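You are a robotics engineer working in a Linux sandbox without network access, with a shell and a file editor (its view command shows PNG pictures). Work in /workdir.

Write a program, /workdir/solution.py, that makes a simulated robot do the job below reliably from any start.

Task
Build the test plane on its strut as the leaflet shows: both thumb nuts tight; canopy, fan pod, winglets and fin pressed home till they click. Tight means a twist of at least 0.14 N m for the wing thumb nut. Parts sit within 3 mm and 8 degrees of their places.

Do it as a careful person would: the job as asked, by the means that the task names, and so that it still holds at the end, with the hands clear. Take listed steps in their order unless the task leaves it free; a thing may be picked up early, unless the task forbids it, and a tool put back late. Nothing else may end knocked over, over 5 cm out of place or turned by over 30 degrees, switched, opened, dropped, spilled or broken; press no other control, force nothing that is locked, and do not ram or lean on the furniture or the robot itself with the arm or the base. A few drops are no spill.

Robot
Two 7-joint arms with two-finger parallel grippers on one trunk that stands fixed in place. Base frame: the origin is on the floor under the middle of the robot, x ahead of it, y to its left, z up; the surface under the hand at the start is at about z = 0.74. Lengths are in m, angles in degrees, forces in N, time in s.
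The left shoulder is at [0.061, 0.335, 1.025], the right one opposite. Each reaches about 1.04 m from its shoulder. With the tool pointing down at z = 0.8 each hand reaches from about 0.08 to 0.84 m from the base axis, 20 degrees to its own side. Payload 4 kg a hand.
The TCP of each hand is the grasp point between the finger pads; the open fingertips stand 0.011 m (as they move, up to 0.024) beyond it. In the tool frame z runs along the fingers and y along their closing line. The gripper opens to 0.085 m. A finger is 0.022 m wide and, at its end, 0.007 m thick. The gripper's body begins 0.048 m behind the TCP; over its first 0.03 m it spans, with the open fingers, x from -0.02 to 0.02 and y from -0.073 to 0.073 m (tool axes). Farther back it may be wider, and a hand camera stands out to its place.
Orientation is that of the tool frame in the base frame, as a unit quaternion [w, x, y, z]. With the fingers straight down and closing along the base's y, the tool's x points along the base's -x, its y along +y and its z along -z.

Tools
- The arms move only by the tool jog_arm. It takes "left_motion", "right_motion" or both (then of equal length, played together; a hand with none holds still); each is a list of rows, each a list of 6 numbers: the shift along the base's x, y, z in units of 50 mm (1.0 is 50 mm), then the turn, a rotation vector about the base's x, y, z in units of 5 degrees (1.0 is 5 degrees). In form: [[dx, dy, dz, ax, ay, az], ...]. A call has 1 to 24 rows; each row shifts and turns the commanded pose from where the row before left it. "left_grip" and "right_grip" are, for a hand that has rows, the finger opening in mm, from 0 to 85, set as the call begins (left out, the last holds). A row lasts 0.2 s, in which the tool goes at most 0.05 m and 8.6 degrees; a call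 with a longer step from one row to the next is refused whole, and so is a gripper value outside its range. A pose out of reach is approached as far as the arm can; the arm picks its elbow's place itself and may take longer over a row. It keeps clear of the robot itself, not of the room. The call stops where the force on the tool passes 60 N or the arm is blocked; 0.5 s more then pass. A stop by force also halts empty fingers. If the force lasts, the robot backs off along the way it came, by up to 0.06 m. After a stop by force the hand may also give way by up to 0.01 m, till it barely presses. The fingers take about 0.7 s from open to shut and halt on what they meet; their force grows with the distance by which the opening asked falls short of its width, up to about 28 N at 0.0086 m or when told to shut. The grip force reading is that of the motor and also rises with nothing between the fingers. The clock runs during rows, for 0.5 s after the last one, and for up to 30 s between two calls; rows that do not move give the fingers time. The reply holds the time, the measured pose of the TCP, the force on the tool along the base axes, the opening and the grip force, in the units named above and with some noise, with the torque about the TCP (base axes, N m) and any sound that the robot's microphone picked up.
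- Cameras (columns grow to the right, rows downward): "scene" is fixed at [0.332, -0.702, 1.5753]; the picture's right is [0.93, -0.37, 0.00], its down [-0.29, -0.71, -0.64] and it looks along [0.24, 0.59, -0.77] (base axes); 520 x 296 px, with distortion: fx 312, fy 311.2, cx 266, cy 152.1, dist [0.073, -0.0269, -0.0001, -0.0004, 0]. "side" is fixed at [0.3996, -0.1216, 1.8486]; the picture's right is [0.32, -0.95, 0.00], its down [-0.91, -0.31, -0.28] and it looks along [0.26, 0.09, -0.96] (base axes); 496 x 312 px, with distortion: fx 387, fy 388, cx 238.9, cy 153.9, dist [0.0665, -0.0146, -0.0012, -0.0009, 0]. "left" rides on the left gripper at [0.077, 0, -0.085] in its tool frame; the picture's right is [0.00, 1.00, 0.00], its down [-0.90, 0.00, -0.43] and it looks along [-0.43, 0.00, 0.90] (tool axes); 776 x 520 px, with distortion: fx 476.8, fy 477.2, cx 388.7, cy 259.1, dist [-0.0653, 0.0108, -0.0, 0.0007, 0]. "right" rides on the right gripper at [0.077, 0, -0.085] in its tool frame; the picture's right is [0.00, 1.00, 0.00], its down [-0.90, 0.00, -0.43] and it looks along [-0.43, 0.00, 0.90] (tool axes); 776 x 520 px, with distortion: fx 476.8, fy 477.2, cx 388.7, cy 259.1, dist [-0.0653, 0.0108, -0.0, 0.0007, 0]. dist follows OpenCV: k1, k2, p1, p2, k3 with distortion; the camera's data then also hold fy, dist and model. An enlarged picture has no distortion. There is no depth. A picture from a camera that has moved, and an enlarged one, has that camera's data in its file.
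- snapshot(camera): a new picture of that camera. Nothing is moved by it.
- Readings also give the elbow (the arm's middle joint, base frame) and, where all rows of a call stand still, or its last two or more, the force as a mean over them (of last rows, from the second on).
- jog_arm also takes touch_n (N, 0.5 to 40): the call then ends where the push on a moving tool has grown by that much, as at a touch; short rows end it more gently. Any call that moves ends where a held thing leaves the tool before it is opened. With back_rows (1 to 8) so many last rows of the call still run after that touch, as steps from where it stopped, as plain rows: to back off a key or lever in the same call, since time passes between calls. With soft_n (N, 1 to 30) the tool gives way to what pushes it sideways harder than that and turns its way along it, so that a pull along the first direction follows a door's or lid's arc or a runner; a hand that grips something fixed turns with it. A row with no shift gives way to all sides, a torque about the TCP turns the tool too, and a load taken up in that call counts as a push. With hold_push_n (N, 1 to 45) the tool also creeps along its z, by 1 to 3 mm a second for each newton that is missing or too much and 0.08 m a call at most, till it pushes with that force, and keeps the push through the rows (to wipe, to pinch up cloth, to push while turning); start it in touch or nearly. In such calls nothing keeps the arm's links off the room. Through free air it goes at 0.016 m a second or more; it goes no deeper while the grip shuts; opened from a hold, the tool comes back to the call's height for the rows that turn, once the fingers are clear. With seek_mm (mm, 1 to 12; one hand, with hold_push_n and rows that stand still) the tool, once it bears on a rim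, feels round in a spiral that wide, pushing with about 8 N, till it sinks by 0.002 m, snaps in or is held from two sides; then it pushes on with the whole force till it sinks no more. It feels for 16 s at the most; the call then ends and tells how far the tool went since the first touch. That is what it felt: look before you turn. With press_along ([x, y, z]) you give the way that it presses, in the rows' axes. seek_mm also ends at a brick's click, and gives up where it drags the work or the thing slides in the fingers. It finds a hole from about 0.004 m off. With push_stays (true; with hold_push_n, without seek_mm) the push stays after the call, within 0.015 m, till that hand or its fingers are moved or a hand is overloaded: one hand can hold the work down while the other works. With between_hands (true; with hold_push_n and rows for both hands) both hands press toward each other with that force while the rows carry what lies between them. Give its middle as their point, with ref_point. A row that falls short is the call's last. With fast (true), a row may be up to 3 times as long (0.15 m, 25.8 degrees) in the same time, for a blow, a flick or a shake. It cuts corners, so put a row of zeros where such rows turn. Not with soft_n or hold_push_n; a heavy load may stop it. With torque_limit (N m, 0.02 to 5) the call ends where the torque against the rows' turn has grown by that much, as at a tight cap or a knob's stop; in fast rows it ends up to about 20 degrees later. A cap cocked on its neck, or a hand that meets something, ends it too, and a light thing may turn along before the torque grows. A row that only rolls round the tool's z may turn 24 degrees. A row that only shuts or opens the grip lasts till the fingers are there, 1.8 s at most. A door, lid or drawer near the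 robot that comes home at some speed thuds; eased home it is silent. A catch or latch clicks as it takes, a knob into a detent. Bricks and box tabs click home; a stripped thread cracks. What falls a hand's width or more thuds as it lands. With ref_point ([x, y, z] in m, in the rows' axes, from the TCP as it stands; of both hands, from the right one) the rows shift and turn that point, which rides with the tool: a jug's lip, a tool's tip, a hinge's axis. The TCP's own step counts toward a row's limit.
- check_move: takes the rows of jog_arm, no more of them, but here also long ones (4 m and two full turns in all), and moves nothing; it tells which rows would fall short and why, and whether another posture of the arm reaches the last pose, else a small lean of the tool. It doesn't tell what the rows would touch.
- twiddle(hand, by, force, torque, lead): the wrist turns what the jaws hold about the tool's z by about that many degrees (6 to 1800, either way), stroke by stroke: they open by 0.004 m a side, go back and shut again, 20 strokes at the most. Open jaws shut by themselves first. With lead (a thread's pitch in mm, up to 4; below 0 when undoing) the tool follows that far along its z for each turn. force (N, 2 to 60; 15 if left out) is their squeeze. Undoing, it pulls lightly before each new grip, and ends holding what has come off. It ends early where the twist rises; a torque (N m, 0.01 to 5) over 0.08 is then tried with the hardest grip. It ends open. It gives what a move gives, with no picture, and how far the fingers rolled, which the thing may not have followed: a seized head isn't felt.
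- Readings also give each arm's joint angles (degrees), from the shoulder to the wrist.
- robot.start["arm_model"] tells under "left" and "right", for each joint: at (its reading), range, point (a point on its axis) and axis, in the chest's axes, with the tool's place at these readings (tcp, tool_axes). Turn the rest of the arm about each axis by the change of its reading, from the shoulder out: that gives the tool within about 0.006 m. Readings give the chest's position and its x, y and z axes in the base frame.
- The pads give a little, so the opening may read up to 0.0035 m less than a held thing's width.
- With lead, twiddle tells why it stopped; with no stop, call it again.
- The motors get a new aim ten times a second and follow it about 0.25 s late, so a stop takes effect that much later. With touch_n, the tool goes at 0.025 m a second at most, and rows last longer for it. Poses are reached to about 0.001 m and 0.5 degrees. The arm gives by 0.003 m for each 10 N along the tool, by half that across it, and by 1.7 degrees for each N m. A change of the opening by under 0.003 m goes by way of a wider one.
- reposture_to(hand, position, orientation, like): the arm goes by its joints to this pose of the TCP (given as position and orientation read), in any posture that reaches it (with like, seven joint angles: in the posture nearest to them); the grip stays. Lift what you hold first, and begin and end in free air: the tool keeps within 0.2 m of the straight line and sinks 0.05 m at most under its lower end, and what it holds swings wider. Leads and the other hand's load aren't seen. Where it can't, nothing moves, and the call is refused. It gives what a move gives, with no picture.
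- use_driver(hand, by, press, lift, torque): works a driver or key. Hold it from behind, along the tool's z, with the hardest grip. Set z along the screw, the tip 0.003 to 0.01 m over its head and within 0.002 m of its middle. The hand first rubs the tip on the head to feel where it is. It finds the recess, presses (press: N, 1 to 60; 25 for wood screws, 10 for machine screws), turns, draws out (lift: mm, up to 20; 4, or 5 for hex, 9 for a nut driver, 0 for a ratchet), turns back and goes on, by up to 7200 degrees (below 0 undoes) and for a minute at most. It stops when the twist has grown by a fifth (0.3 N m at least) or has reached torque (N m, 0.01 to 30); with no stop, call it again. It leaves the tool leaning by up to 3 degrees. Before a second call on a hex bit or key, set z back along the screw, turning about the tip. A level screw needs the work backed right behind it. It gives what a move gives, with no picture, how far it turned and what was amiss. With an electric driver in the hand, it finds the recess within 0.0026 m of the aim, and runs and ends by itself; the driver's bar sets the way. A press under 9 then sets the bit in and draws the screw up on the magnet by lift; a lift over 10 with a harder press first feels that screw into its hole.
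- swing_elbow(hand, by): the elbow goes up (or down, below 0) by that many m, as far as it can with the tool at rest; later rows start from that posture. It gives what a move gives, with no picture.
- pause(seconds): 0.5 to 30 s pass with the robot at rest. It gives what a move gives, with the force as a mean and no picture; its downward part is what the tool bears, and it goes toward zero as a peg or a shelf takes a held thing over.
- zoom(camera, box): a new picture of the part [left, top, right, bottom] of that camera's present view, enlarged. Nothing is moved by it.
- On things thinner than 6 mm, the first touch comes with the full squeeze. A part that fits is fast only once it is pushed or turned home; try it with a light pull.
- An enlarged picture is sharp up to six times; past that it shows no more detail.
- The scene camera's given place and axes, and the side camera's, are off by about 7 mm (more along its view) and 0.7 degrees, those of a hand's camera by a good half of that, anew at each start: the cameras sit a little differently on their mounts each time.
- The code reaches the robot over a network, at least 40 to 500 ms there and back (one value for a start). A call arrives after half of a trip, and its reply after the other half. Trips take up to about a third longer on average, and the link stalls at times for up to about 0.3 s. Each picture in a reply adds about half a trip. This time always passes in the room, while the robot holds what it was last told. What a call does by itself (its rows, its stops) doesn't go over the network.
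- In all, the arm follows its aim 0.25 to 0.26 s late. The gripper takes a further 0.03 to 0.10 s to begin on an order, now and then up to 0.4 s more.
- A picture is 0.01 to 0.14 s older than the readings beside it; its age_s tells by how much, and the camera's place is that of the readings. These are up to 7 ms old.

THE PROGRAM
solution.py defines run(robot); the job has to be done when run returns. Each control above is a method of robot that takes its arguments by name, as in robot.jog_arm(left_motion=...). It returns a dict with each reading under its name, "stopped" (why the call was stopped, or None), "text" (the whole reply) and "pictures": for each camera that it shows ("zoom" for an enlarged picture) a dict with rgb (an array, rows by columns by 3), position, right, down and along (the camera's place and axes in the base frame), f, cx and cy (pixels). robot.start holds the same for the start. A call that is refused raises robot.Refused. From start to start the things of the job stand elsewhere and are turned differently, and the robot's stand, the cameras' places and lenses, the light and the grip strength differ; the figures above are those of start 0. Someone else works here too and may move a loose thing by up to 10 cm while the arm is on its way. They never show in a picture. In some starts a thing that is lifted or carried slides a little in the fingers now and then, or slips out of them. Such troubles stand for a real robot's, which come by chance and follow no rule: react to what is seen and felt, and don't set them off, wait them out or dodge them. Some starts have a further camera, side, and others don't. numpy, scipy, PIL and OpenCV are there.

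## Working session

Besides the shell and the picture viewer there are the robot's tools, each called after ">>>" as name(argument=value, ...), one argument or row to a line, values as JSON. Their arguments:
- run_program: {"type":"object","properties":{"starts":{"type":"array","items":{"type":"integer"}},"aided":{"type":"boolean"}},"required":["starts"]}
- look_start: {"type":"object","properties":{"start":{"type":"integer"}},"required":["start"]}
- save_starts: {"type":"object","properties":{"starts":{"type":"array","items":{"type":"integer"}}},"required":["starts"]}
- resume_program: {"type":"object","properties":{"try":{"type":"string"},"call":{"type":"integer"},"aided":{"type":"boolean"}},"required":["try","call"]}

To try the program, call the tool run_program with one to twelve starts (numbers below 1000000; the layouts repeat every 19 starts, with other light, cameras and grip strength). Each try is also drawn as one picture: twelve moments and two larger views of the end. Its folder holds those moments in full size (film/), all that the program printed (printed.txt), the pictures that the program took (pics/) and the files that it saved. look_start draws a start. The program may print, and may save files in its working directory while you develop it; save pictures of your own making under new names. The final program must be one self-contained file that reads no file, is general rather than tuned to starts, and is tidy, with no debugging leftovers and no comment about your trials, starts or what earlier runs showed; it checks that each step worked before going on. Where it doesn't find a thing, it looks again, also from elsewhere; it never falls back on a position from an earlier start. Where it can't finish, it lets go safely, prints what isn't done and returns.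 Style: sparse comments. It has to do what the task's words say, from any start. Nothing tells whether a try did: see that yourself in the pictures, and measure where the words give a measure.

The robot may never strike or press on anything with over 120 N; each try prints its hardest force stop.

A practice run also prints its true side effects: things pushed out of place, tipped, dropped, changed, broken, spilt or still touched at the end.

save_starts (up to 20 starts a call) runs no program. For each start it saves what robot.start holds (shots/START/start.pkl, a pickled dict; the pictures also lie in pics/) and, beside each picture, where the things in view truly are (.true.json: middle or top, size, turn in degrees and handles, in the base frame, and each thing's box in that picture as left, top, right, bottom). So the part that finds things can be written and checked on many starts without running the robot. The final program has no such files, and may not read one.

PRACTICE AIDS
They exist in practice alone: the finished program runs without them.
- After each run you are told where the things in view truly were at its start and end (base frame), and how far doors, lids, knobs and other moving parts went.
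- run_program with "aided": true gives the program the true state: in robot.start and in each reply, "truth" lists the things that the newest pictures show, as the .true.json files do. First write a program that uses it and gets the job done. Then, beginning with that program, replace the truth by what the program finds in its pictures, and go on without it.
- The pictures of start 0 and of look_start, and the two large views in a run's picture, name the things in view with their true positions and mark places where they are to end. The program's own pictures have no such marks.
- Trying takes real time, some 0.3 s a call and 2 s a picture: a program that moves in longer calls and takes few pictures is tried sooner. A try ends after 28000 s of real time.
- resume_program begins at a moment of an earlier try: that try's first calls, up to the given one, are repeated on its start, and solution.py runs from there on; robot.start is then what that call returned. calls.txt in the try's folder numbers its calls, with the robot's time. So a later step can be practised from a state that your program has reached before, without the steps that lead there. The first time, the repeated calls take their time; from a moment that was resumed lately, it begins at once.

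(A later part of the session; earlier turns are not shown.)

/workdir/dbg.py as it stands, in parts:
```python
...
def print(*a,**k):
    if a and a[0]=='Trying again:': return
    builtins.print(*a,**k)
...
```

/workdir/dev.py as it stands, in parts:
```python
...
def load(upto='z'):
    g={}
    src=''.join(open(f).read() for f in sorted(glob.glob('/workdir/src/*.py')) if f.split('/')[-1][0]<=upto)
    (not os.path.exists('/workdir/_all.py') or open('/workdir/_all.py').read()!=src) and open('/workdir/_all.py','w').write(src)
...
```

View /tmp/z170.png

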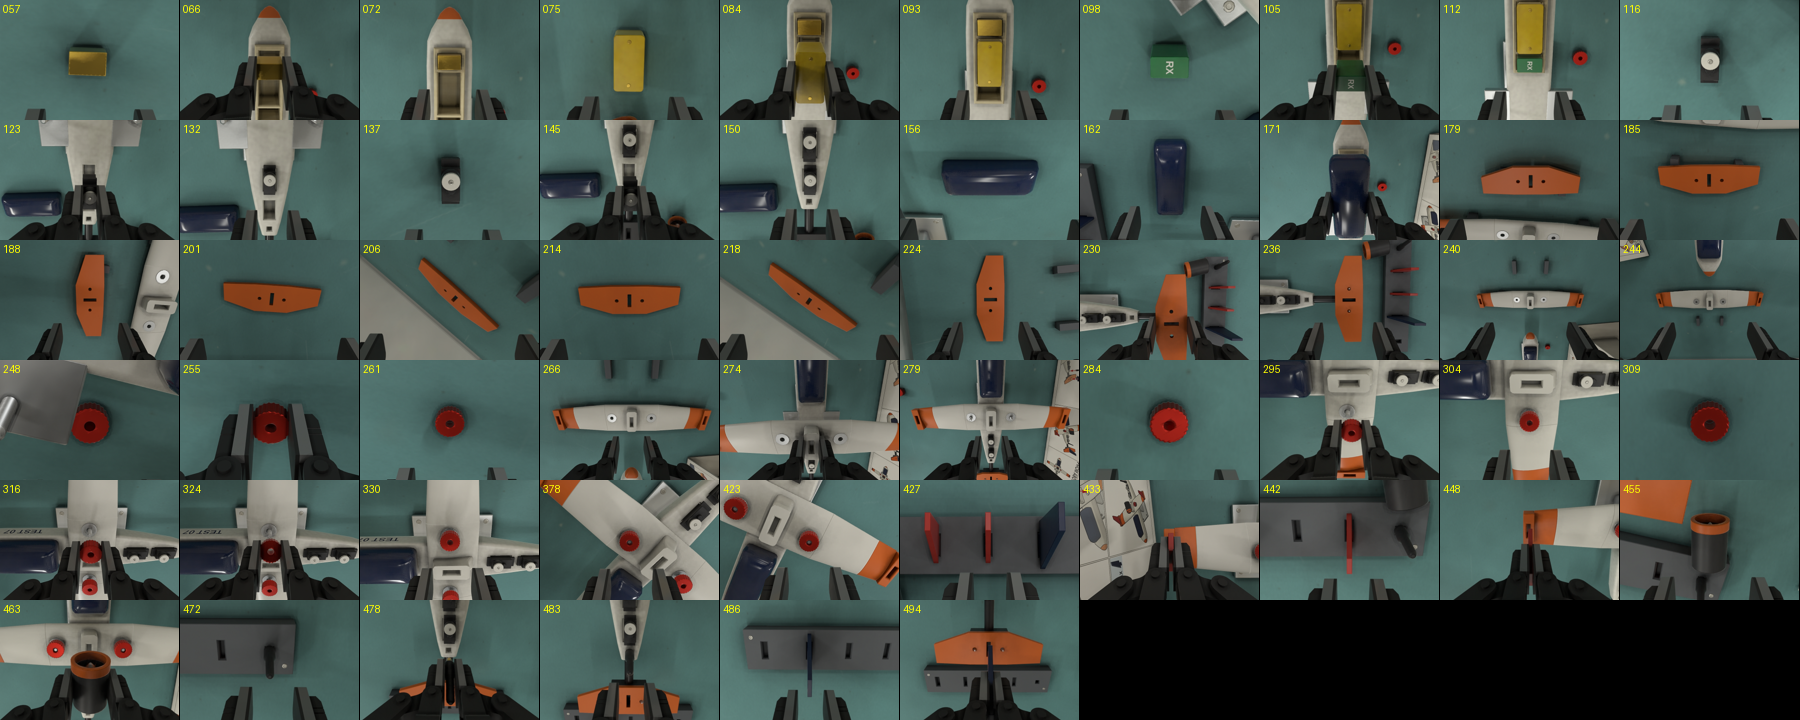

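View /tmp/z171.png

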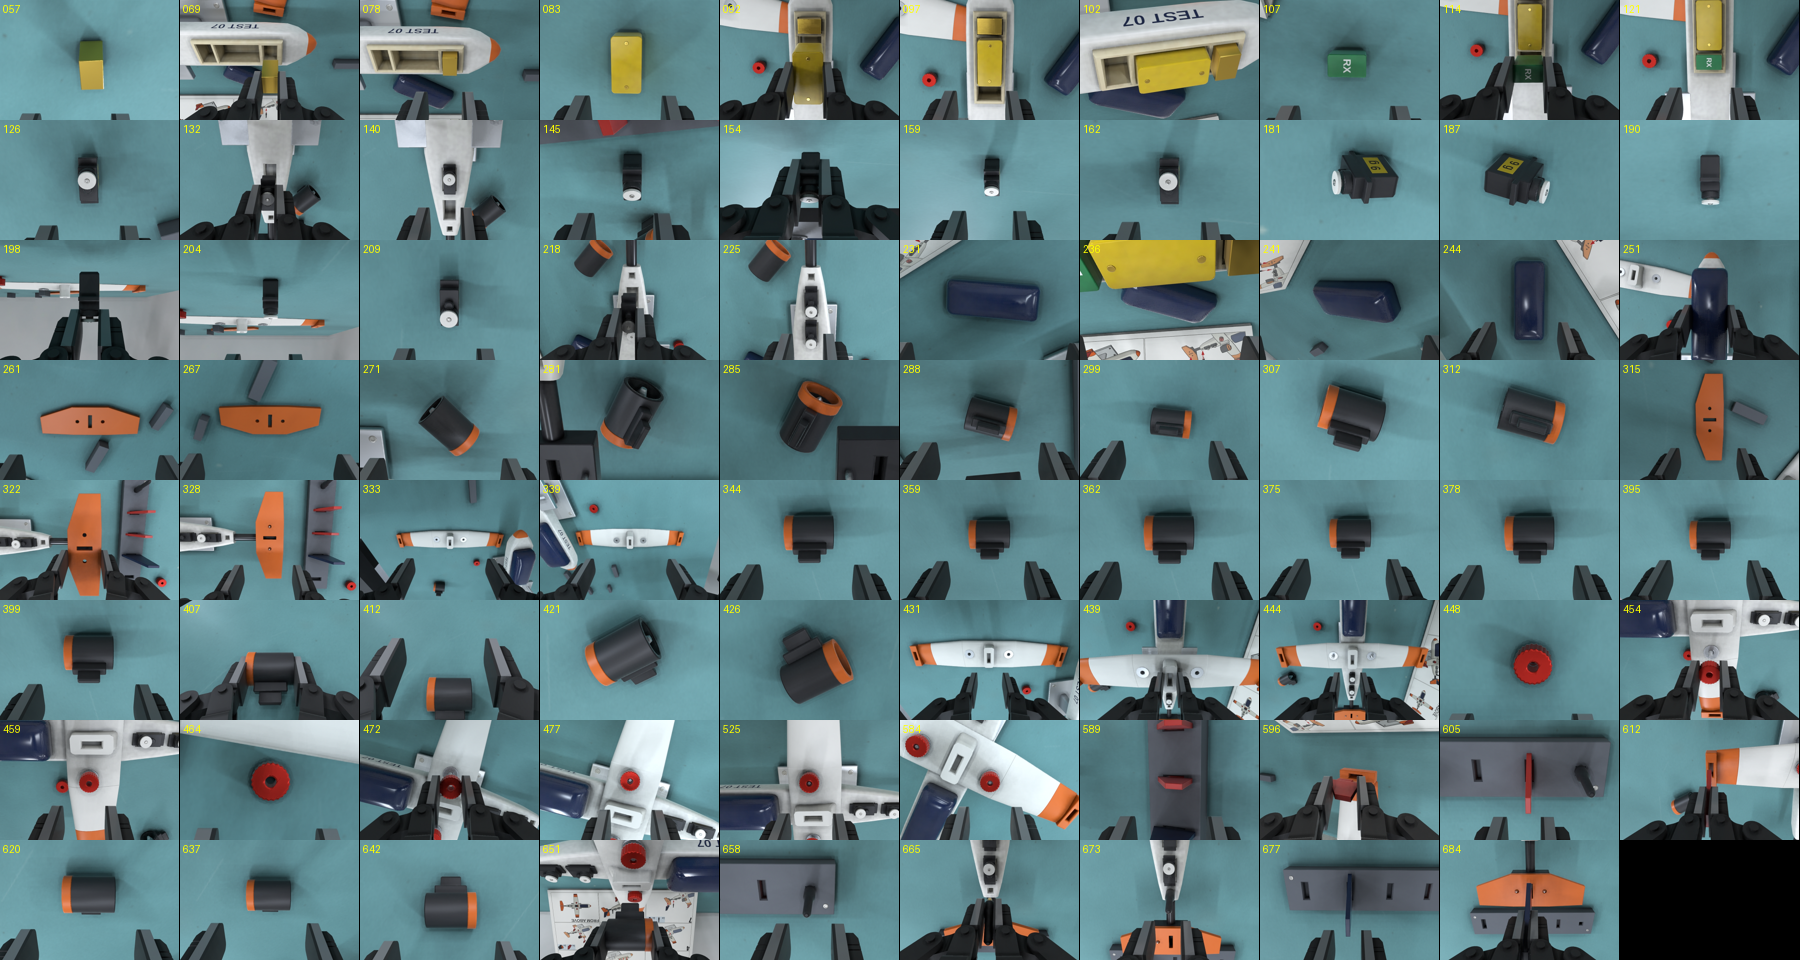

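View /tmp/z175.png

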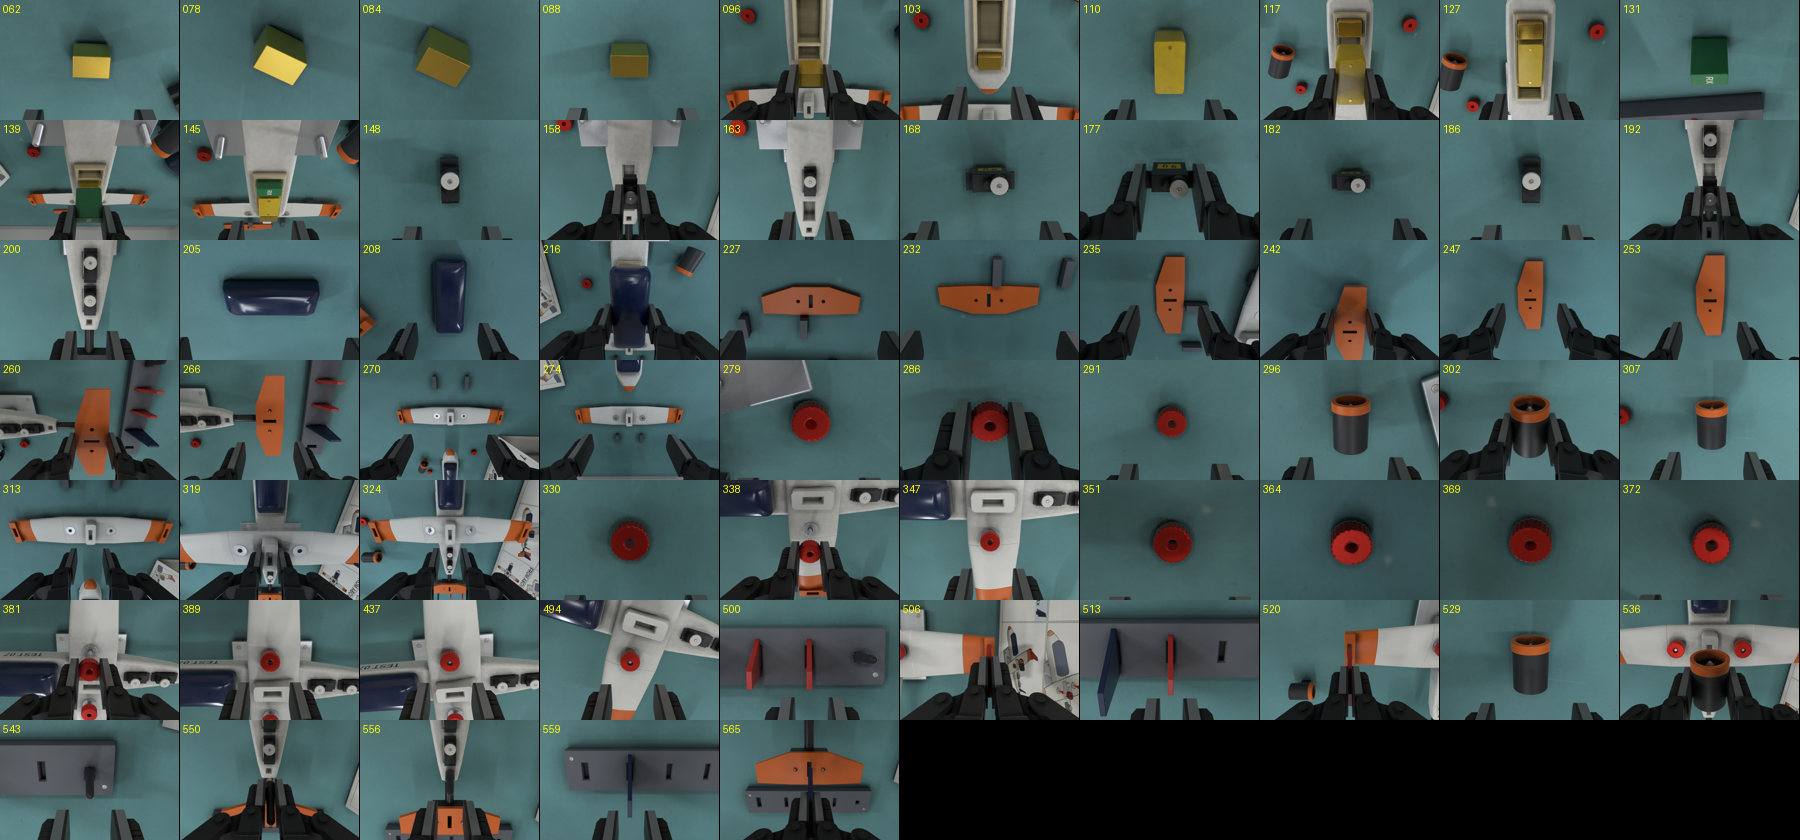

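View /tmp/z178.png

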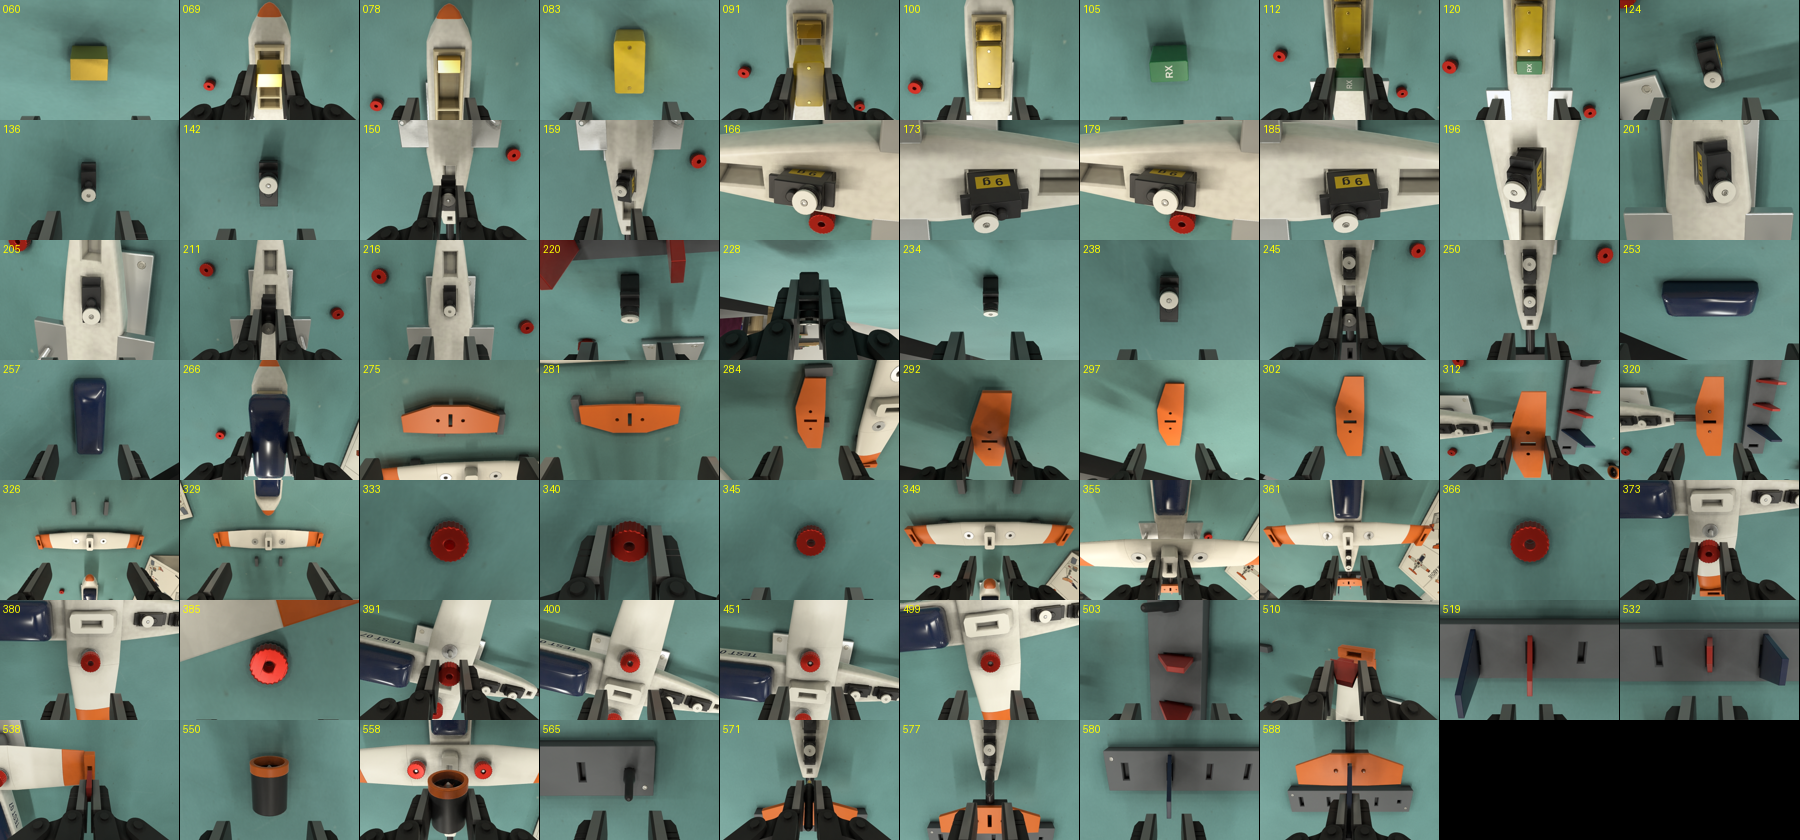

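View /tmp/z179.png

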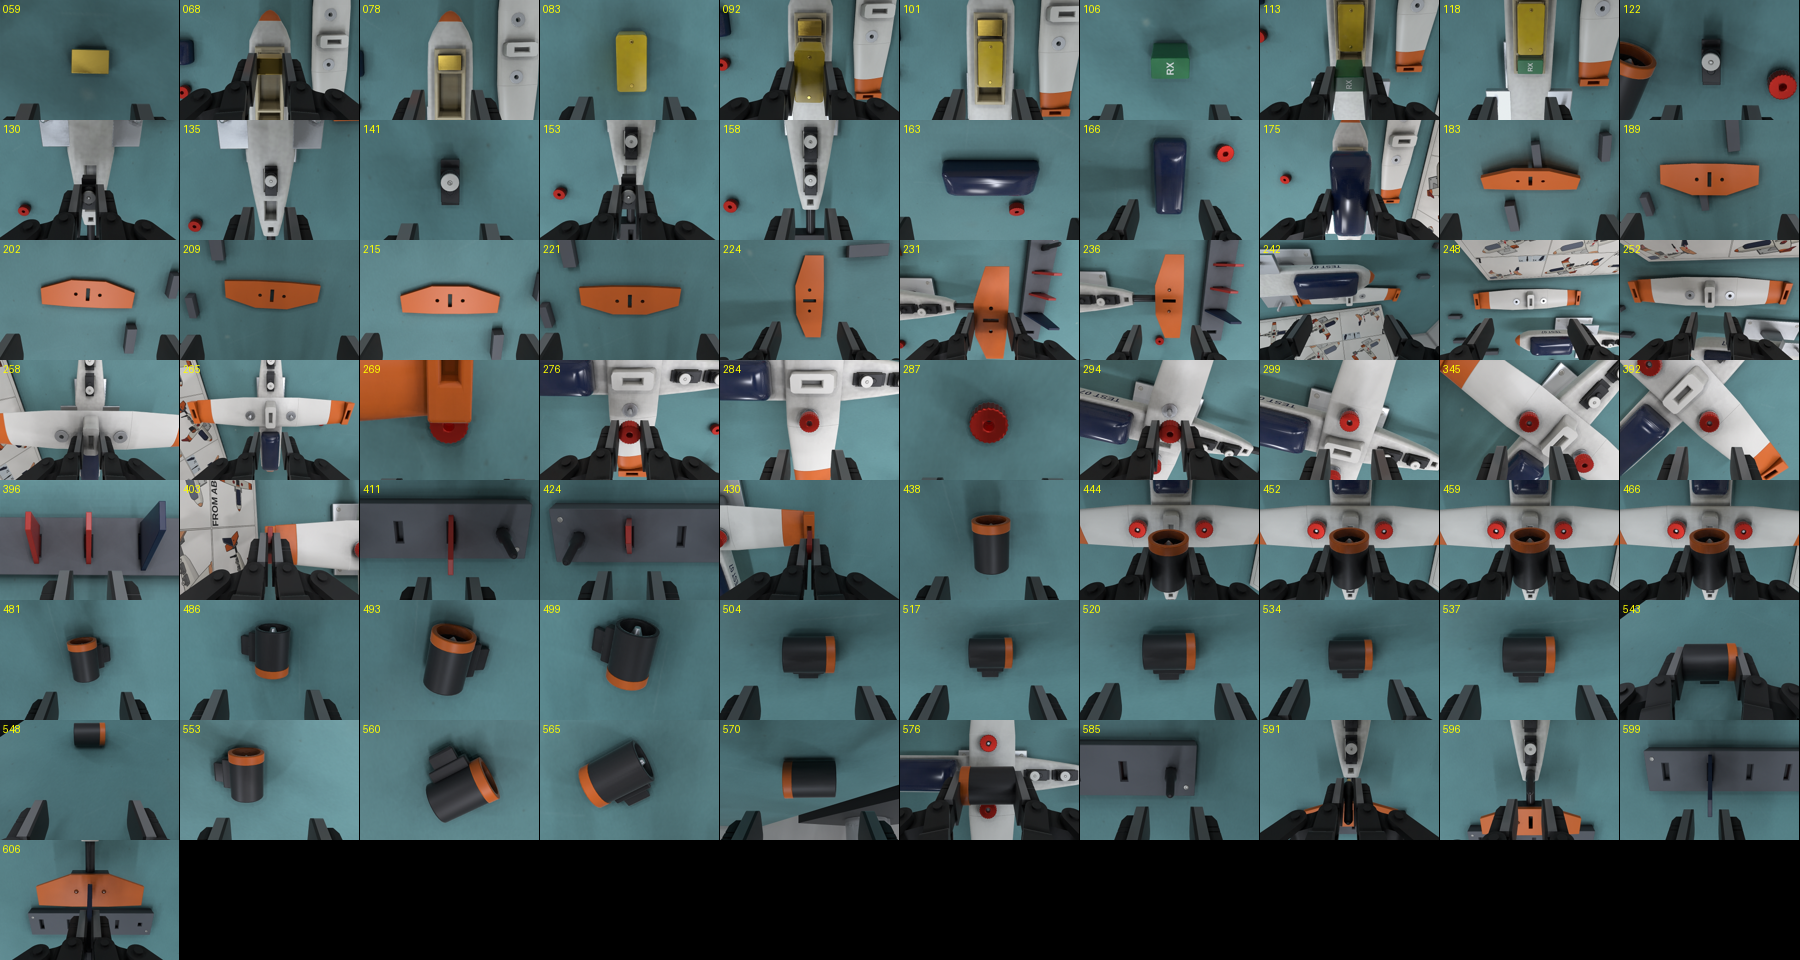

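```bash
cd /workdir && cp solution.py old/solution_final_054.py && python3 - <<'E'
import json,glob
f=sorted(glob.glob('shots/*/pics/*.true.json'))[0]
d=json.load(open(f))
print(f, type(d))
t=d if isinstance(d,list) else d.get('things',d)
for x in t:
    if 'tailplane' in json.dumps(x): print(x)
E
tail -3 runs/054_start170/calls.txt; grep -n "tilt\|tipp" dbg.py dev.py | head; cat src/d_hand.py
```

```text
shots/0/pics/000_left.true.json <class 'dict'>
{'name': 'tailplane', 'centre': [0.559, 0.302, 0.742], 'size': [0.04, 0.124, 0.005], 'yaw': -66.0, 'tilt': 0, 'foot_top_z': [0.74, 0.745], 'box': [629, 98, 701, 254]}
449 912.1 s reposture_to
450 915.4 s jog_arm
451 915.5 s snapshot
dbg.py:24:            log(f"#{NC[0]} t{r['t']:.0f} {n[:4]} {side[0]}",' '.join(f"{a.split('_')[-1] if a.startswith(side) else a}={b}" for a,b in o.items()),'->',np.round(np.array(r[side+'_position'])*1000,1),f"tilt{angle(R[:,2],-EZ):.0f}",'F',r[side+'_ft_force'],f"w{r[side+'_grip_width']*1000:.1f}",'J',np.round(r[side+'_joint angles'])[[2,6]],f"E{abs(r[side+'_elbow'][1])*1000:.0f}",*ex)
dbg.py:66:    log('== FOUND' if ok else '!! NOT IDENTIFIED',part.kind,np.round(c*1000,1),'up',np.round(T[2,:3],2),f'tilt {angle(T[:3,2],EZ):.0f} score {f.score:.2f} alike {_like(self.sights(part,views,c[2]),part.shape,T,False)[0]:.2f} {t:.1f}s','true',truth_of(part.kind,c))
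dbg.py:82:    log('== MOVE',part.kind,move.hand.side,'relay' if move.offset is None else 'mount',f'w{move.grasp.width:.0f} sq{move.grasp.square} tilt {t(move.pick[0])}/{t(move.put[0])} cost {move.cost:.1f} from',desc(part.T),'to',desc(move.goal))
dbg.py:95:    t=min(ts,key=lambda t:norm(np.array(t['centre'])-near)); return t['centre'],t['yaw'],t['tilt']
dev.py:93:            n=NAMES[t['name']]; R=turn(EZ,t['yaw']+180); out.append((n,pose(np.array(t['centre'])-R@SHAPES[n].middle,R),t['tilt']))


# ------------------------------------------------------------------ motion

class Trouble(Exception):
    """A step did not work; it may be tried again."""


class Dropped(Trouble):
    """The part has left the fingers."""


STILL = [0.0] * 6
TRAVEL_Z, STEEPEST = 0.97, 72


def rows_between(A, B, speed):
    shift, spin = B[:3, 3] - A[:3, 3], rotvec(B[:3, :3] @ A[:3, :3].T)
    if norm(shift) < 1e-5 and norm(spin) < 0.01:
        return []
    n = int(np.ceil(max(norm(shift) / speed, norm(spin) / 8.4)))
    return [[float(v) for v in np.r_[shift / n / 0.05, spin / n / 5]]] * n


def nearest_on(path, point):
    spots = [a + unit(b - a) * np.clip((point - a) @ unit(b - a), 0, norm(b - a)) for a, b in zip(path, path[1:])]
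    return min(spots, key=lambda spot: norm(spot - point))


def flipped(wrist):
    """The other set of wrist angles that gives the same turn."""
    return (wrist * [1, -1, 1] + [0, 180, 0]) % 360 - 180


class Ear:
    """Counts the catches that have clicked and not popped open again, and passes on word of a bump."""

    def __init__(self):
        self.clicks = 0

    def listen(self, reply):
        for line in reply["text"].splitlines():
            if line.startswith("heard: "):
                self.clicks += line.count("snap") - line.count("pop")
            elif "leant on" in line:
                print("Bump:", line)
        return reply


class Hand:
    """One arm with its gripper and camera. `aim` is the tool's commanded pose, `load` the width of what it holds."""
    UPPER, FORE, WRIST, FOLDED = 0.4210, 0.3145, 0.3095, 0.255

    def __init__(self, robot, side, start, ear):
        self.robot, self.side, self.ear = robot, side, ear
        model = start["arm_model"][side]
        joints = apply(pose(start["chest position"], np.array(start["chest axes"]).T), model["point"])
        self.mirror = -np.sign(model["axis"][0][2])
        self.shoulder = np.r_[joints[0, :2], joints[1, 2]]
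        self.home = pose(self.shoulder + [0.24, 0, 0.03], UPRIGHT)
        self.mount, self.offset = np.eye(4), np.zeros(3)
        self.lens = View(start["pictures"][side], self.mount)
        self.failed, self.load, self.elbow_room = [], 0, 0.15
        self.take(robot.start)
        self.aim, self.aim_known = self.at, False

    def arm(self, T):
        """From the shoulder to the wrist, for one pose or many."""
        return T[..., :3, 3] - self.WRIST * T[..., :3, 2] - self.shoulder

    def spare(self, T):
        """By how much the arm could stretch further."""
        return self.UPPER + self.FORE - norm(self.arm(T))

    def posture(self, T):
        """The joint angles with the elbow up, and whether the wrist is then bent the usual way."""
        x, y, z = np.moveaxis(self.arm(T), -1, 0)
        a, b = self.UPPER, self.FORE
        c = np.clip(np.sqrt(x * x + y * y + z * z), 0.25, a + b - 1e-6)
        pan = np.arctan2(y, x)
        lean = np.arccos(np.clip(z / c, -1, 1)) - np.arccos((a * a + c * c - b * b) / (2 * a * c))
        bend = np.pi - np.arccos((a * a + b * b - c * c) / (2 * a * b))
        forearm = Rotation.from_euler("zy", np.c_[np.ravel(-pan), np.ravel(-lean - bend)]).as_matrix()
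        M = forearm.reshape(T.shape[:-2] + (3, 3)) @ T[..., :3, :3]
        wrist = np.degrees(np.stack([np.arctan2(M[..., 1, 2], M[..., 0, 2]), np.arccos(np.clip(M[..., 2, 2], -1, 1)),
                                     np.arctan2(-M[..., 2, 1], M[..., 2, 0])], -1))
        usual = np.all(np.abs(wrist - [0, 62.5, 0]) < [110, 50.5, 145], -1) & (c > 0.3) & (self.spare(T) > 0)
        keep = usual | (np.abs(wrist).max(-1) <= np.abs(flipped(wrist)).max(-1))
        wrist = np.where(keep[..., None], wrist, flipped(wrist))
        joints = np.concatenate([np.degrees(np.stack([-pan, lean, 0 * pan, bend], -1)), wrist], -1)
        return joints * np.resize([self.mirror, 1], 7), usual

    def within_reach(self, T, spare=6 * MM):
        """The pose, drawn towards the shoulder as far as the arm's length demands, or away so that it can rise."""
        arm, T = self.arm(T), T.copy()
        near = np.sqrt(np.maximum(self.FOLDED ** 2 - np.maximum(arm[..., 2], 0) ** 2, 0))
        far = np.sqrt(np.maximum((self.UPPER + self.FORE - spare) ** 2 - arm[..., 2] ** 2, 0))
        radius = norm(arm[..., :2])
        T[..., :2, 3] += arm[..., :2] * (np.clip(radius, near, far) / radius - 1)[..., None]
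        return T

    def elbow_out(self, T, swung):
        """How far to the side of the shoulder the elbow is when it has swung outwards by so many degrees."""
        arm = self.arm(T)
        along = (self.UPPER ** 2 - self.FORE ** 2 + arm @ arm) / (2 * norm(arm))
        return (np.sign(self.shoulder[1]) * unit(arm)[1] * along
                + np.sqrt(self.UPPER ** 2 - along ** 2) * np.sin(np.radians(min(swung, 90))))

    def overhead(self, T):
        T = T.copy()
        T[..., 2, 3] = np.maximum(T[..., 2, 3], TRAVEL_Z)
        return self.within_reach(T, 20 * MM)

    def strain(self, T):
        """What it costs the arm to work at a pose: more where it has failed before, infinite where it cannot."""
        spare, arm, tilt = self.spare(T), self.arm(T), np.degrees(np.arccos(np.clip(-T[..., 2, 2], -1, 1)))
        inwards = -np.sign(self.shoulder[1]) * np.degrees(np.arctan2(arm[..., 1], arm[..., 0]))
        joints, usual = self.posture(np.array([T, self.overhead(T)]))
        able = (spare > 7 * MM) & (tilt < STEEPEST) & (inwards > -70) & (inwards < 58)
        able &= np.all(np.abs(joints[..., 3:]) < [138, 150, 113, 150], (0, -1))
        cost = tilt / 50 + 15 * np.maximum(0.025 - spare, 0) + np.maximum(inwards - 35, 0) / 100 + 1.5 * ~usual.all(0)
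        for F in self.failed:
            cost += (norm((T - F)[..., :3, 3]) < 0.09) & (np.einsum("...ij,ij", T[..., :3, :3], F[:3, :3]) > 2.94)
        return np.where(able, cost, np.inf)

    def take(self, reply):
        self.reply = reply
        w, x, y, z = reply[self.side + "_orientation"]
        self.at = pose(reply[self.side + "_position"] - self.offset, Rotation.from_quat([x, y, z, w]).as_matrix())
        self.opening = reply[self.side + "_grip_width"] / MM
        self.joints = np.array(reply[self.side + "_joint angles"])
        self.force = np.array(reply[self.side + "_ft_force"])
        return reply

    def call(self, control, **arguments):
        try:
            return self.take(self.ear.listen(getattr(self.robot, control)(**arguments)))
        except self.robot.Refused as error:
            self.aim, self.aim_known = self.at, False
            raise Trouble(f"the {self.side} arm refuses: {error}") from error

    def jog(self, rows, grip=None, **options):
        for i in range(0, len(rows), 24):
            options[self.side + "_motion"] = rows[i:i + 24]
            if grip is not None:
                options[self.side + "_grip"], self.load = float(np.clip(grip, 0, 85)), 0
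            if self.call("jog_arm", **options)["stopped"]:
                break

    def follow(self, legs, grip=None, rest=1, **options):
        """Goes through (pose, step length) pairs on straight lines; tells whether it got to the last."""
        poses = [self.aim] + [T for T, _ in legs]
        rows = [row for A, (B, speed) in zip(poses, legs) for row in rows_between(A, B, speed)]
        self.jog(rows + [STILL] * max(rest, not rows), grip, **options)
        distance, turning = apart(self.at, poses[-1])
        if "on the row's line" in self.reply["text"]:
            self.aim = pose(nearest_on([T[:3, 3] for T in poses], self.at[:3, 3]), self.at[:3, :3])
        elif self.reply["stopped"] or "out of reach" in self.reply["text"]:
            self.aim, self.aim_known = self.at, False
        else:
            self.aim = poses[-1].copy()
            if norm(self.force) < 3:
                self.aim[:3, :3] = turn(rotvec(self.at[:3, :3] @ self.aim[:3, :3].T), 0.3) @ self.aim[:3, :3]
        return not self.reply["stopped"] and distance < 7 * MM and turning < 2.5

    def line(self, T, speed=25 * MM, **options):
        return self.follow([(T, speed)], **options)

    def home_in(self, T, tolerance):
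        """Every move ends a little off its aim, so small ones follow until one ends close enough."""
        for _ in range(4):
            if apart(self.at, T)[0] > tolerance:
                self.line(shifted(self.aim, 0.6 * (T - self.at)[:3, 3]), 2 * MM, rest=0)

    def grip(self, opening):
        self.jog([STILL], opening)

    def shut(self):
        self.jog([STILL] * 3, 0)
        self.load = self.opening

    def check_load(self):
        if self.opening < max(1.5, self.load / 2 - 3) or "left the tool" in (self.reply["stopped"] or ""):
            raise Dropped("a part slipped out of the fingers")

    def push(self, direction, force, **options):
        self.jog([STILL] * 6, hold_push_n=force, press_along=direction.tolist(), **options)
        self.aim, self.aim_known = self.at, False

    def roll(self, degrees, grip, **options):
        """Sets the fingers, then turns the tool about its own axis; tells whether it got all the way."""
        n = int(abs(degrees) / 23) + 1
        self.jog([STILL] * 2 + [STILL[:3] + (self.aim[:3, 2] * degrees / n / 5).tolist()] * n, grip, **options)
        self.aim = self.at if self.reply["stopped"] else self.aim @ pose(R=turn(EZ, degrees))
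        return not self.reply["stopped"]

    def twist(self, torque):
        """Gives what is between the fingers up to a quarter turn; tells whether it met the torque."""
        reply = self.call("twiddle", hand=self.side, by=90, lead=THREAD_PITCH / MM, torque=torque)
        self.aim, self.aim_known = self.at, False
        return "torque asked" in reply["text"]

    def reposture(self, T, then=()):
        """Goes to T by the joints, with the wrist so that it reaches the later poses too; tells whether it did."""
        x, y, z, w = Rotation.from_matrix(T[:3, :3]).as_quat()
        goal = dict(hand=self.side, position=(T[:3, 3] + self.offset).tolist(), orientation=[w, x, y, z])
        joints = self.posture(np.array([T, *then]))[0]
        wrists = np.where(joints[:, 5:6] * joints[0, 5] >= 0, joints[:, 4:], flipped(joints[:, 4:]))
        for wrists in wrists, flipped(wrists):
            # Near a joint's limit the arm would swing its elbow out, heedless of the room.
            if np.abs(wrists).max() < 163:
                try:
                    self.call("reposture_to", like=np.r_[joints[0, :4], wrists[0]].tolist(), **goal)
                except Trouble:
                    continue
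                self.aim_known = not self.reply["stopped"]
                self.aim = T if self.aim_known else self.at
                return self.aim_known
        return False

    def crossing(self, A, B):
        """Poses from A to B, turning the way round that keeps the last joint within its range. The tool's lean
        turns along, so that a load stays level, if the wrist allows."""
        first, last = (rotvec(swing(-EZ, T[:3, 2])) for T in (A, B))
        start, end = (heading(turn(lean, -1) @ T[:3, 0]) for lean, T in ((first, A), (last, B)))
        before, after = self.posture(np.array([A, B]))[0]
        expected = heading(self.arm(B)) - heading(self.arm(A)) - self.mirror * (after - before)[6]
        yaw = end - start + 360 * np.round((expected - end + start) / 360)
        for along in (yaw, 0):
            change = turn(EZ, -along) @ last - first
            n = int(np.ceil(max(1, norm(B[:3, 3] - A[:3, 3]) / 0.044, np.hypot(yaw, norm(change)) / 8)))
            route = []
            for u in np.arange(1, n + 1) / n:
                R = turn(turn(EZ, u * along) @ (first + u * change), 1) @ turn(EZ, start + u * yaw) @ UPRIGHT
                route.append(self.within_reach(pose(A[:3, 3] + u * (B - A)[:3, 3], R)))
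            if self.posture(np.array(route))[1].all():
                break
        return route

    def travel(self, way_in, way_out=(), grip=None):
        """Leaves by one list of poses, crosses at the travelling height and comes in by another."""
        start, end = self.overhead(([self.aim] + list(way_out))[-1]), self.overhead(way_in[0])
        straight = self.posture(np.array([start, end]))[1].all() and self.joints[5] > 0 and abs(self.joints[2]) < 40
        route = self.crossing(start, end) if straight else []
        # Turning the tool drives the elbow outwards, where a wall may be; a halt on the way sets it upright again.
        for T in route[2:-1]:
            (first, joints), usual = self.posture(np.array([start, T]))
            swung = 0.4 * (joints - first)[6] - self.joints[2]
            if usual.all() and swung > 25 and self.elbow_out(T, swung) > self.elbow_room:
                self.travel([T], way_out, grip)
                return self.travel(way_in)
        legs = [(T, 15 * MM) for T in way_out] + [(start, 35 * MM)] + [(T, 48 * MM) for T in route]
        arrived = self.follow(legs, grip, rest=0)
        if self.reply["stopped"] or self.at[2, 3] < TRAVEL_Z - 0.05:
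            self.failed.append(way_in[-1])
            raise Trouble(f"the {self.side} hand was stopped on its way")
        arrived = (straight and arrived and self.aim_known and abs(self.joints[2]) < 18) or self.reposture(end, way_in)
        if not (arrived and (apart(end, way_in[-1])[0] < 0.1 * MM or self.follow([(T, 30 * MM) for T in way_in]))):
            self.failed.append(way_in[-1])
            raise Trouble(f"the {self.side} hand does not get there")

    def carry(self, way_in, way_out=()):
        try:
            self.travel(way_in, way_out)
        finally:
            self.check_load()

    def picture(self, target=None, radius=0.0):
        """A view of the hand's camera, enlarged around the target if there is one."""
        if target is None:
            reply, name = self.robot.snapshot(camera=self.side), self.side
        else:
            lens = self.lens
            lens.stated = self.at @ CAMERA_IN_TOOL
            share = radius * lens.f[0] / norm(target - lens.T[:3, 3]) / (lens.size[1] / 2)
            half = lens.size / 2 * np.clip(share, 0.25, 1)
            centre = np.clip(lens.project(target), half, lens.size - half)
            frame = [int(v) for v in np.r_[centre - half, centre + half]]
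            reply, name = self.robot.zoom(camera=self.side, box=frame), "zoom"
        view = View(self.ear.listen(reply)["pictures"][name], self.mount)
        view.stated = shifted(view.stated, -self.offset)
        view.blockers = [(gripper(round(self.opening), False), self.at)]
        return view

    def viewpoint(self, target, distance, yaw, lean):
        """A pose from which the camera looks at the target, leaning outwards as far as needed."""
        outwards = unit(cross(target - self.shoulder, EZ))
        for more in range(0, 61, 5):
            R = turn(outwards, more) @ turn(EZ, yaw) @ UPRIGHT @ turn(EY, lean)
            T = pose(target - R @ apply(CAMERA_IN_TOOL, EZ * distance), R)
            usual = self.posture(np.array([T, self.overhead(T)]))[1].all()
            if usual and self.spare(T) > 0.03 and self.strain(T) < np.inf:
                return T
        return None
```

```bash
cd /workdir && cat > solution.py <<'E'
def run(robot):
    for camera in ("left", "right", "scene"):
        for t in robot.snapshot(camera=camera)["truth"]:
            print(camera, t["name"], t.get("centre"), t.get("yaw"), "tilt", t.get("tilt"))
E
```

```text
(no output)
```

>>> resume_program(
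  try="054_start170",
  call=451,
  aided=true,
)

```text
start 170: the program ran to its end; ended at 916 s after 3 calls; force stops 0; side effects: none; picture: runs/055_start170/film.png
truly, at the start (base frame, m): nose weight middle [0.754, -0.451, 0.751], turned 10.0 degrees; flight battery middle [0.717, -0.118, 0.755], turned 86.0 degrees; receiver middle [0.549, -0.014, 0.755], turned -127.0 degrees; tail servo middle [0.551, -0.325, 0.755], turned -54.0 degrees; tail servo middle [0.395, -0.128, 0.755], turned 149.0 degrees; main wing middle [0.625, 0.305, 0.766], turned -90.0 degrees; tailplane middle [0.621, 0.402, 0.756], turned -85.0 degrees; aerial middle [0.715, -0.235, 0.776], turned -90.0 degrees; canopy middle [0.529, -0.113, 0.752], turned 2.0 degrees; fan pod middle [0.711, -0.189, 0.763], turned -77.0 degrees; tail fin middle [0.585, -0.237, 0.779], turned -90.0 degrees; wing thumb nut middle [0.696, 0.078, 0.746], turned 134.0 degrees; wing thumb nut middle [0.733, -0.362, 0.746], turned 33.0 degrees; winglet middle [0.63, -0.239, 0.77], turned -90.0 degrees; winglet middle [0.673, -0.239, 0.77], turned -90.0 degrees; sensor board middle [0.55, -0.665, 0.761], turned -90.0 degrees
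truly, at the end (base frame, m): nose weight middle [0.625, 0.167, 0.824], turned 90.0 degrees; flight battery middle [0.625, 0.132, 0.821], turned 90.0 degrees; receiver middle [0.625, 0.099, 0.821], turned -90.0 degrees; tail servo middle [0.625, -0.016, 0.82], turned -90.0 degrees; tail servo middle [0.625, -0.052, 0.82], turned -90.0 degrees; main wing middle [0.625, 0.041, 0.831], turned -90.0 degrees; tailplane middle [0.625, -0.14, 0.822], turned -90.0 degrees; aerial middle [0.625, -0.077, 0.838], turned -90.0 degrees; canopy middle [0.625, 0.133, 0.832], turned -90.0 degrees; fan pod middle [0.625, 0.043, 0.857], turned -90.0 degrees; tail fin middle [0.625, -0.142, 0.847], turned -90.0 degrees; wing thumb nut middle [0.663, 0.044, 0.835], turned 160.0 degrees; wing thumb nut middle [0.587, 0.044, 0.835], turned 94.0 degrees; winglet middle [0.766, 0.037, 0.843], turned -90.0 degrees; winglet middle [0.484, 0.037, 0.843], turned -90.0 degrees; leaflet middle [0.89, -0.01, 0.873], turned -83.0 degrees
left nose weight [0.625, 0.167, 0.824] 90.0 tilt 0
left flight battery [0.625, 0.132, 0.821] 90.0 tilt 0
left receiver [0.625, 0.099, 0.821] -90.0 tilt 0
left tail servo [0.625, -0.016, 0.82] -90.0 tilt 0
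left tail servo [0.625, -0.052, 0.82] -90.0 tilt 0
left main wing [0.625, 0.041, 0.831] -90.0 tilt 0
left tailplane [0.625, -0.14, 0.822] -90.0 tilt 0
left aerial [0.625, -0.077, 0.838] -90.0 tilt 0
left canopy [0.625, 0.133, 0.832] -90.0 tilt 0
left fan pod [0.625, 0.043, 0.857] -90.0 tilt 0
left tail fin [0.625, -0.142, 0.847] -90.0 tilt 0
left wing thumb nut [0.663, 0.044, 0.835] 160.0 tilt 0
left wing thumb nut [0.587, 0.044, 0.835] 94.0 tilt 0
left winglet [0.766, 0.037, 0.843] -90.0 tilt 0
left winglet [0.484, 0.037, 0.843] -90.0 tilt 0
left leaflet [0.89, -0.01, 0.873] -83.0 tilt 0
right nose weight [0.625, 0.167, 0.824] 90.0 tilt 0
right flight battery [0.625, 0.132, 0.821] 90.0 tilt 0
right receiver [0.625, 0.099, 0.821] -90.0 tilt 0
right tail servo [0.625, -0.016, 0.82] -90.0 tilt 0
right tail servo [0.625, -0.052, 0.82] -90.0 tilt 0
right main wing [0.625, 0.041, 0.831] -90.0 tilt 0
right tailplane [0.625, -0.14, 0.822] -90.0 tilt 0
right aerial [0.625, -0.077, 0.838] -90.0 tilt 0
right canopy [0.625, 0.133, 0.832] -90.0 tilt 0
right fan pod [0.625, 0.043, 0.857] -90.0 tilt 0
right tail fin [0.625, -0.142, 0.847] -90.0 tilt 0
right wing thumb nut [0.663, 0.044, 0.835] 160.0 tilt 0
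right wing thumb nut [0.587, 0.044, 0.835] 94.0 tilt 0
right winglet [0.766, 0.037, 0.843] -90.0 tilt 0
right winglet [0.484, 0.037, 0.843] -90.0 tilt 0
right leaflet [0.89, -0.01, 0.873] -83.0 tilt 0
scene nose weight [0.625, 0.167, 0.824] 90.0 tilt 0
scene flight battery [0.625, 0.132, 0.821] 90.0 tilt 0
scene receiver [0.625, 0.099, 0.821] -90.0 tilt 0
scene tail servo [0.625, -0.016, 0.82] -90.0 tilt 0
scene tail servo [0.625, -0.052, 0.82] -90.0 tilt 0
scene main wing [0.625, 0.041, 0.831] -90.0 tilt 0
scene tailplane [0.625, -0.14, 0.822] -90.0 tilt 0
scene aerial [0.625, -0.077, 0.838] -90.0 tilt 0
scene canopy [0.625, 0.133, 0.832] -90.0 tilt 0
scene fan pod [0.625, 0.043, 0.857] -90.0 tilt 0
scene tail fin [0.625, -0.142, 0.847] -90.0 tilt 0
scene wing thumb nut [0.663, 0.044, 0.835] 160.0 tilt 0
scene wing thumb nut [0.587, 0.044, 0.835] 94.0 tilt 0
scene winglet [0.766, 0.037, 0.843] -90.0 tilt 0
scene winglet [0.484, 0.037, 0.843] -90.0 tilt 0
scene leaflet [0.89, -0.01, 0.873] -83.0 tilt 0
```

```bash
cd /workdir && cp old/solution_final_054.py solution.py && sed -n 295,375p runs/054_start171/calls.txt | tr '\n' ';'
```

```text
295 618.1 s jog_arm;296 618.2 s zoom;297 623.2 s jog_arm;298 625.9 s jog_arm;299 627.5 s reposture_to;300 629.3 s jog_arm;301 629.5 s zoom;302 632.9 s jog_arm;303 633.9 s jog_arm;304 634.8 s jog_arm;305 636.2 s jog_arm;306 638.6 s jog_arm;307 639.5 s jog_arm;308 640.5 s reposture_to;309 642.7 s jog_arm;310 643.9 s jog_arm;311 645.9 s jog_arm;312 646.9 s jog_arm;313 648.8 s jog_arm;314 648.9 s zoom;315 651.7 s jog_arm;316 653.5 s jog_arm;317 653.6 s zoom;318 657.0 s jog_arm;319 658.1 s jog_arm;320 660.2 s jog_arm;321 662.6 s jog_arm;322 663.8 s jog_arm;323 664.7 s reposture_to;324 666.9 s jog_arm;325 668.2 s jog_arm;326 670.1 s jog_arm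;327 671.1 s jog_arm;328 673.0 s jog_arm;329 673.1 s zoom;330 676.2 s jog_arm;331 678.1 s jog_arm;332 678.2 s zoom;333 681.6 s jog_arm;334 682.7 s jog_arm;335 683.5 s jog_arm;336 685.2 s jog_arm;337 687.5 s jog_arm;338 695.5 s reposture_to;339 698.3 s jog_arm;340 699.9 s jog_arm;341 708.6 s reposture_to;342 710.8 s jog_arm;343 712.0 s jog_arm;344 714.0 s jog_arm;345 715.0 s jog_arm;346 716.8 s jog_arm;347 717.0 s zoom;348 719.7 s jog_arm;349 721.5 s jog_arm;350 721.7 s zoom;351 725.1 s jog_arm;352 726.1 s jog_arm;353 727.8 s jog_arm;354 731.8 s jog_arm;355 734.2 s reposture_to;356 735.5 s jog_arm;357 737.7 s jog_arm;358 737.9 s zoom;359 739.3 s jog_arm;360 740.9 s jog_arm;361 741.9 s jog_arm;362 743.8 s jog_arm;363 743.9 s zoom;364 749.5 s jog_arm;365 752.8 s reposture_to;366 754.0 s jog_arm;367 754.1 s snapshot;368 758.2 s jog_arm;369 760.0 s reposture_to;370 761.7 s jog_arm;371 761.8 s zoom;372 767.4 s jog_arm;373 768.7 s jog_arm;374 771.3 s reposture_to;375 773.0 s jog_arm;
```

```bash
cd /workdir && md5sum solution.py runs/053_start160/solution.py runs/054_start179/solution.py && cat src/*.py | md5sum && grep -c "Bump" runs/05[34]_start*/printed.txt | grep -v ":0"; cat runs/05[34]_start*/printed.txt | sort | uniq -c; grep -l slipped runs/05[34]_start*/printed.txt | wc -l
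```

```text
f0f8bc9eabaf2bfeb242d778d13d95d5  solution.py
f0f8bc9eabaf2bfeb242d778d13d95d5  runs/053_start160/solution.py
f0f8bc9eabaf2bfeb242d778d13d95d5  runs/054_start179/solution.py
f0f8bc9eabaf2bfeb242d778d13d95d5  -
     20 The test plane is built.
     12 Trying again: a part slipped out of the fingers
      1 Trying again: the fan pod does not go into its place
      3 Trying again: the fan pod has moved
      2 Trying again: the fingers missed the battery
      1 Trying again: the fingers missed the fan pod
      1 Trying again: the fingers missed the nose weight
      1 Trying again: the fingers missed the tailplane
      1 Trying again: the fingers missed the thumb nut
      1 Trying again: the left hand does not get there
      6 Trying again: the right hand does not get there
      1 Trying again: the servo is not home
10
```

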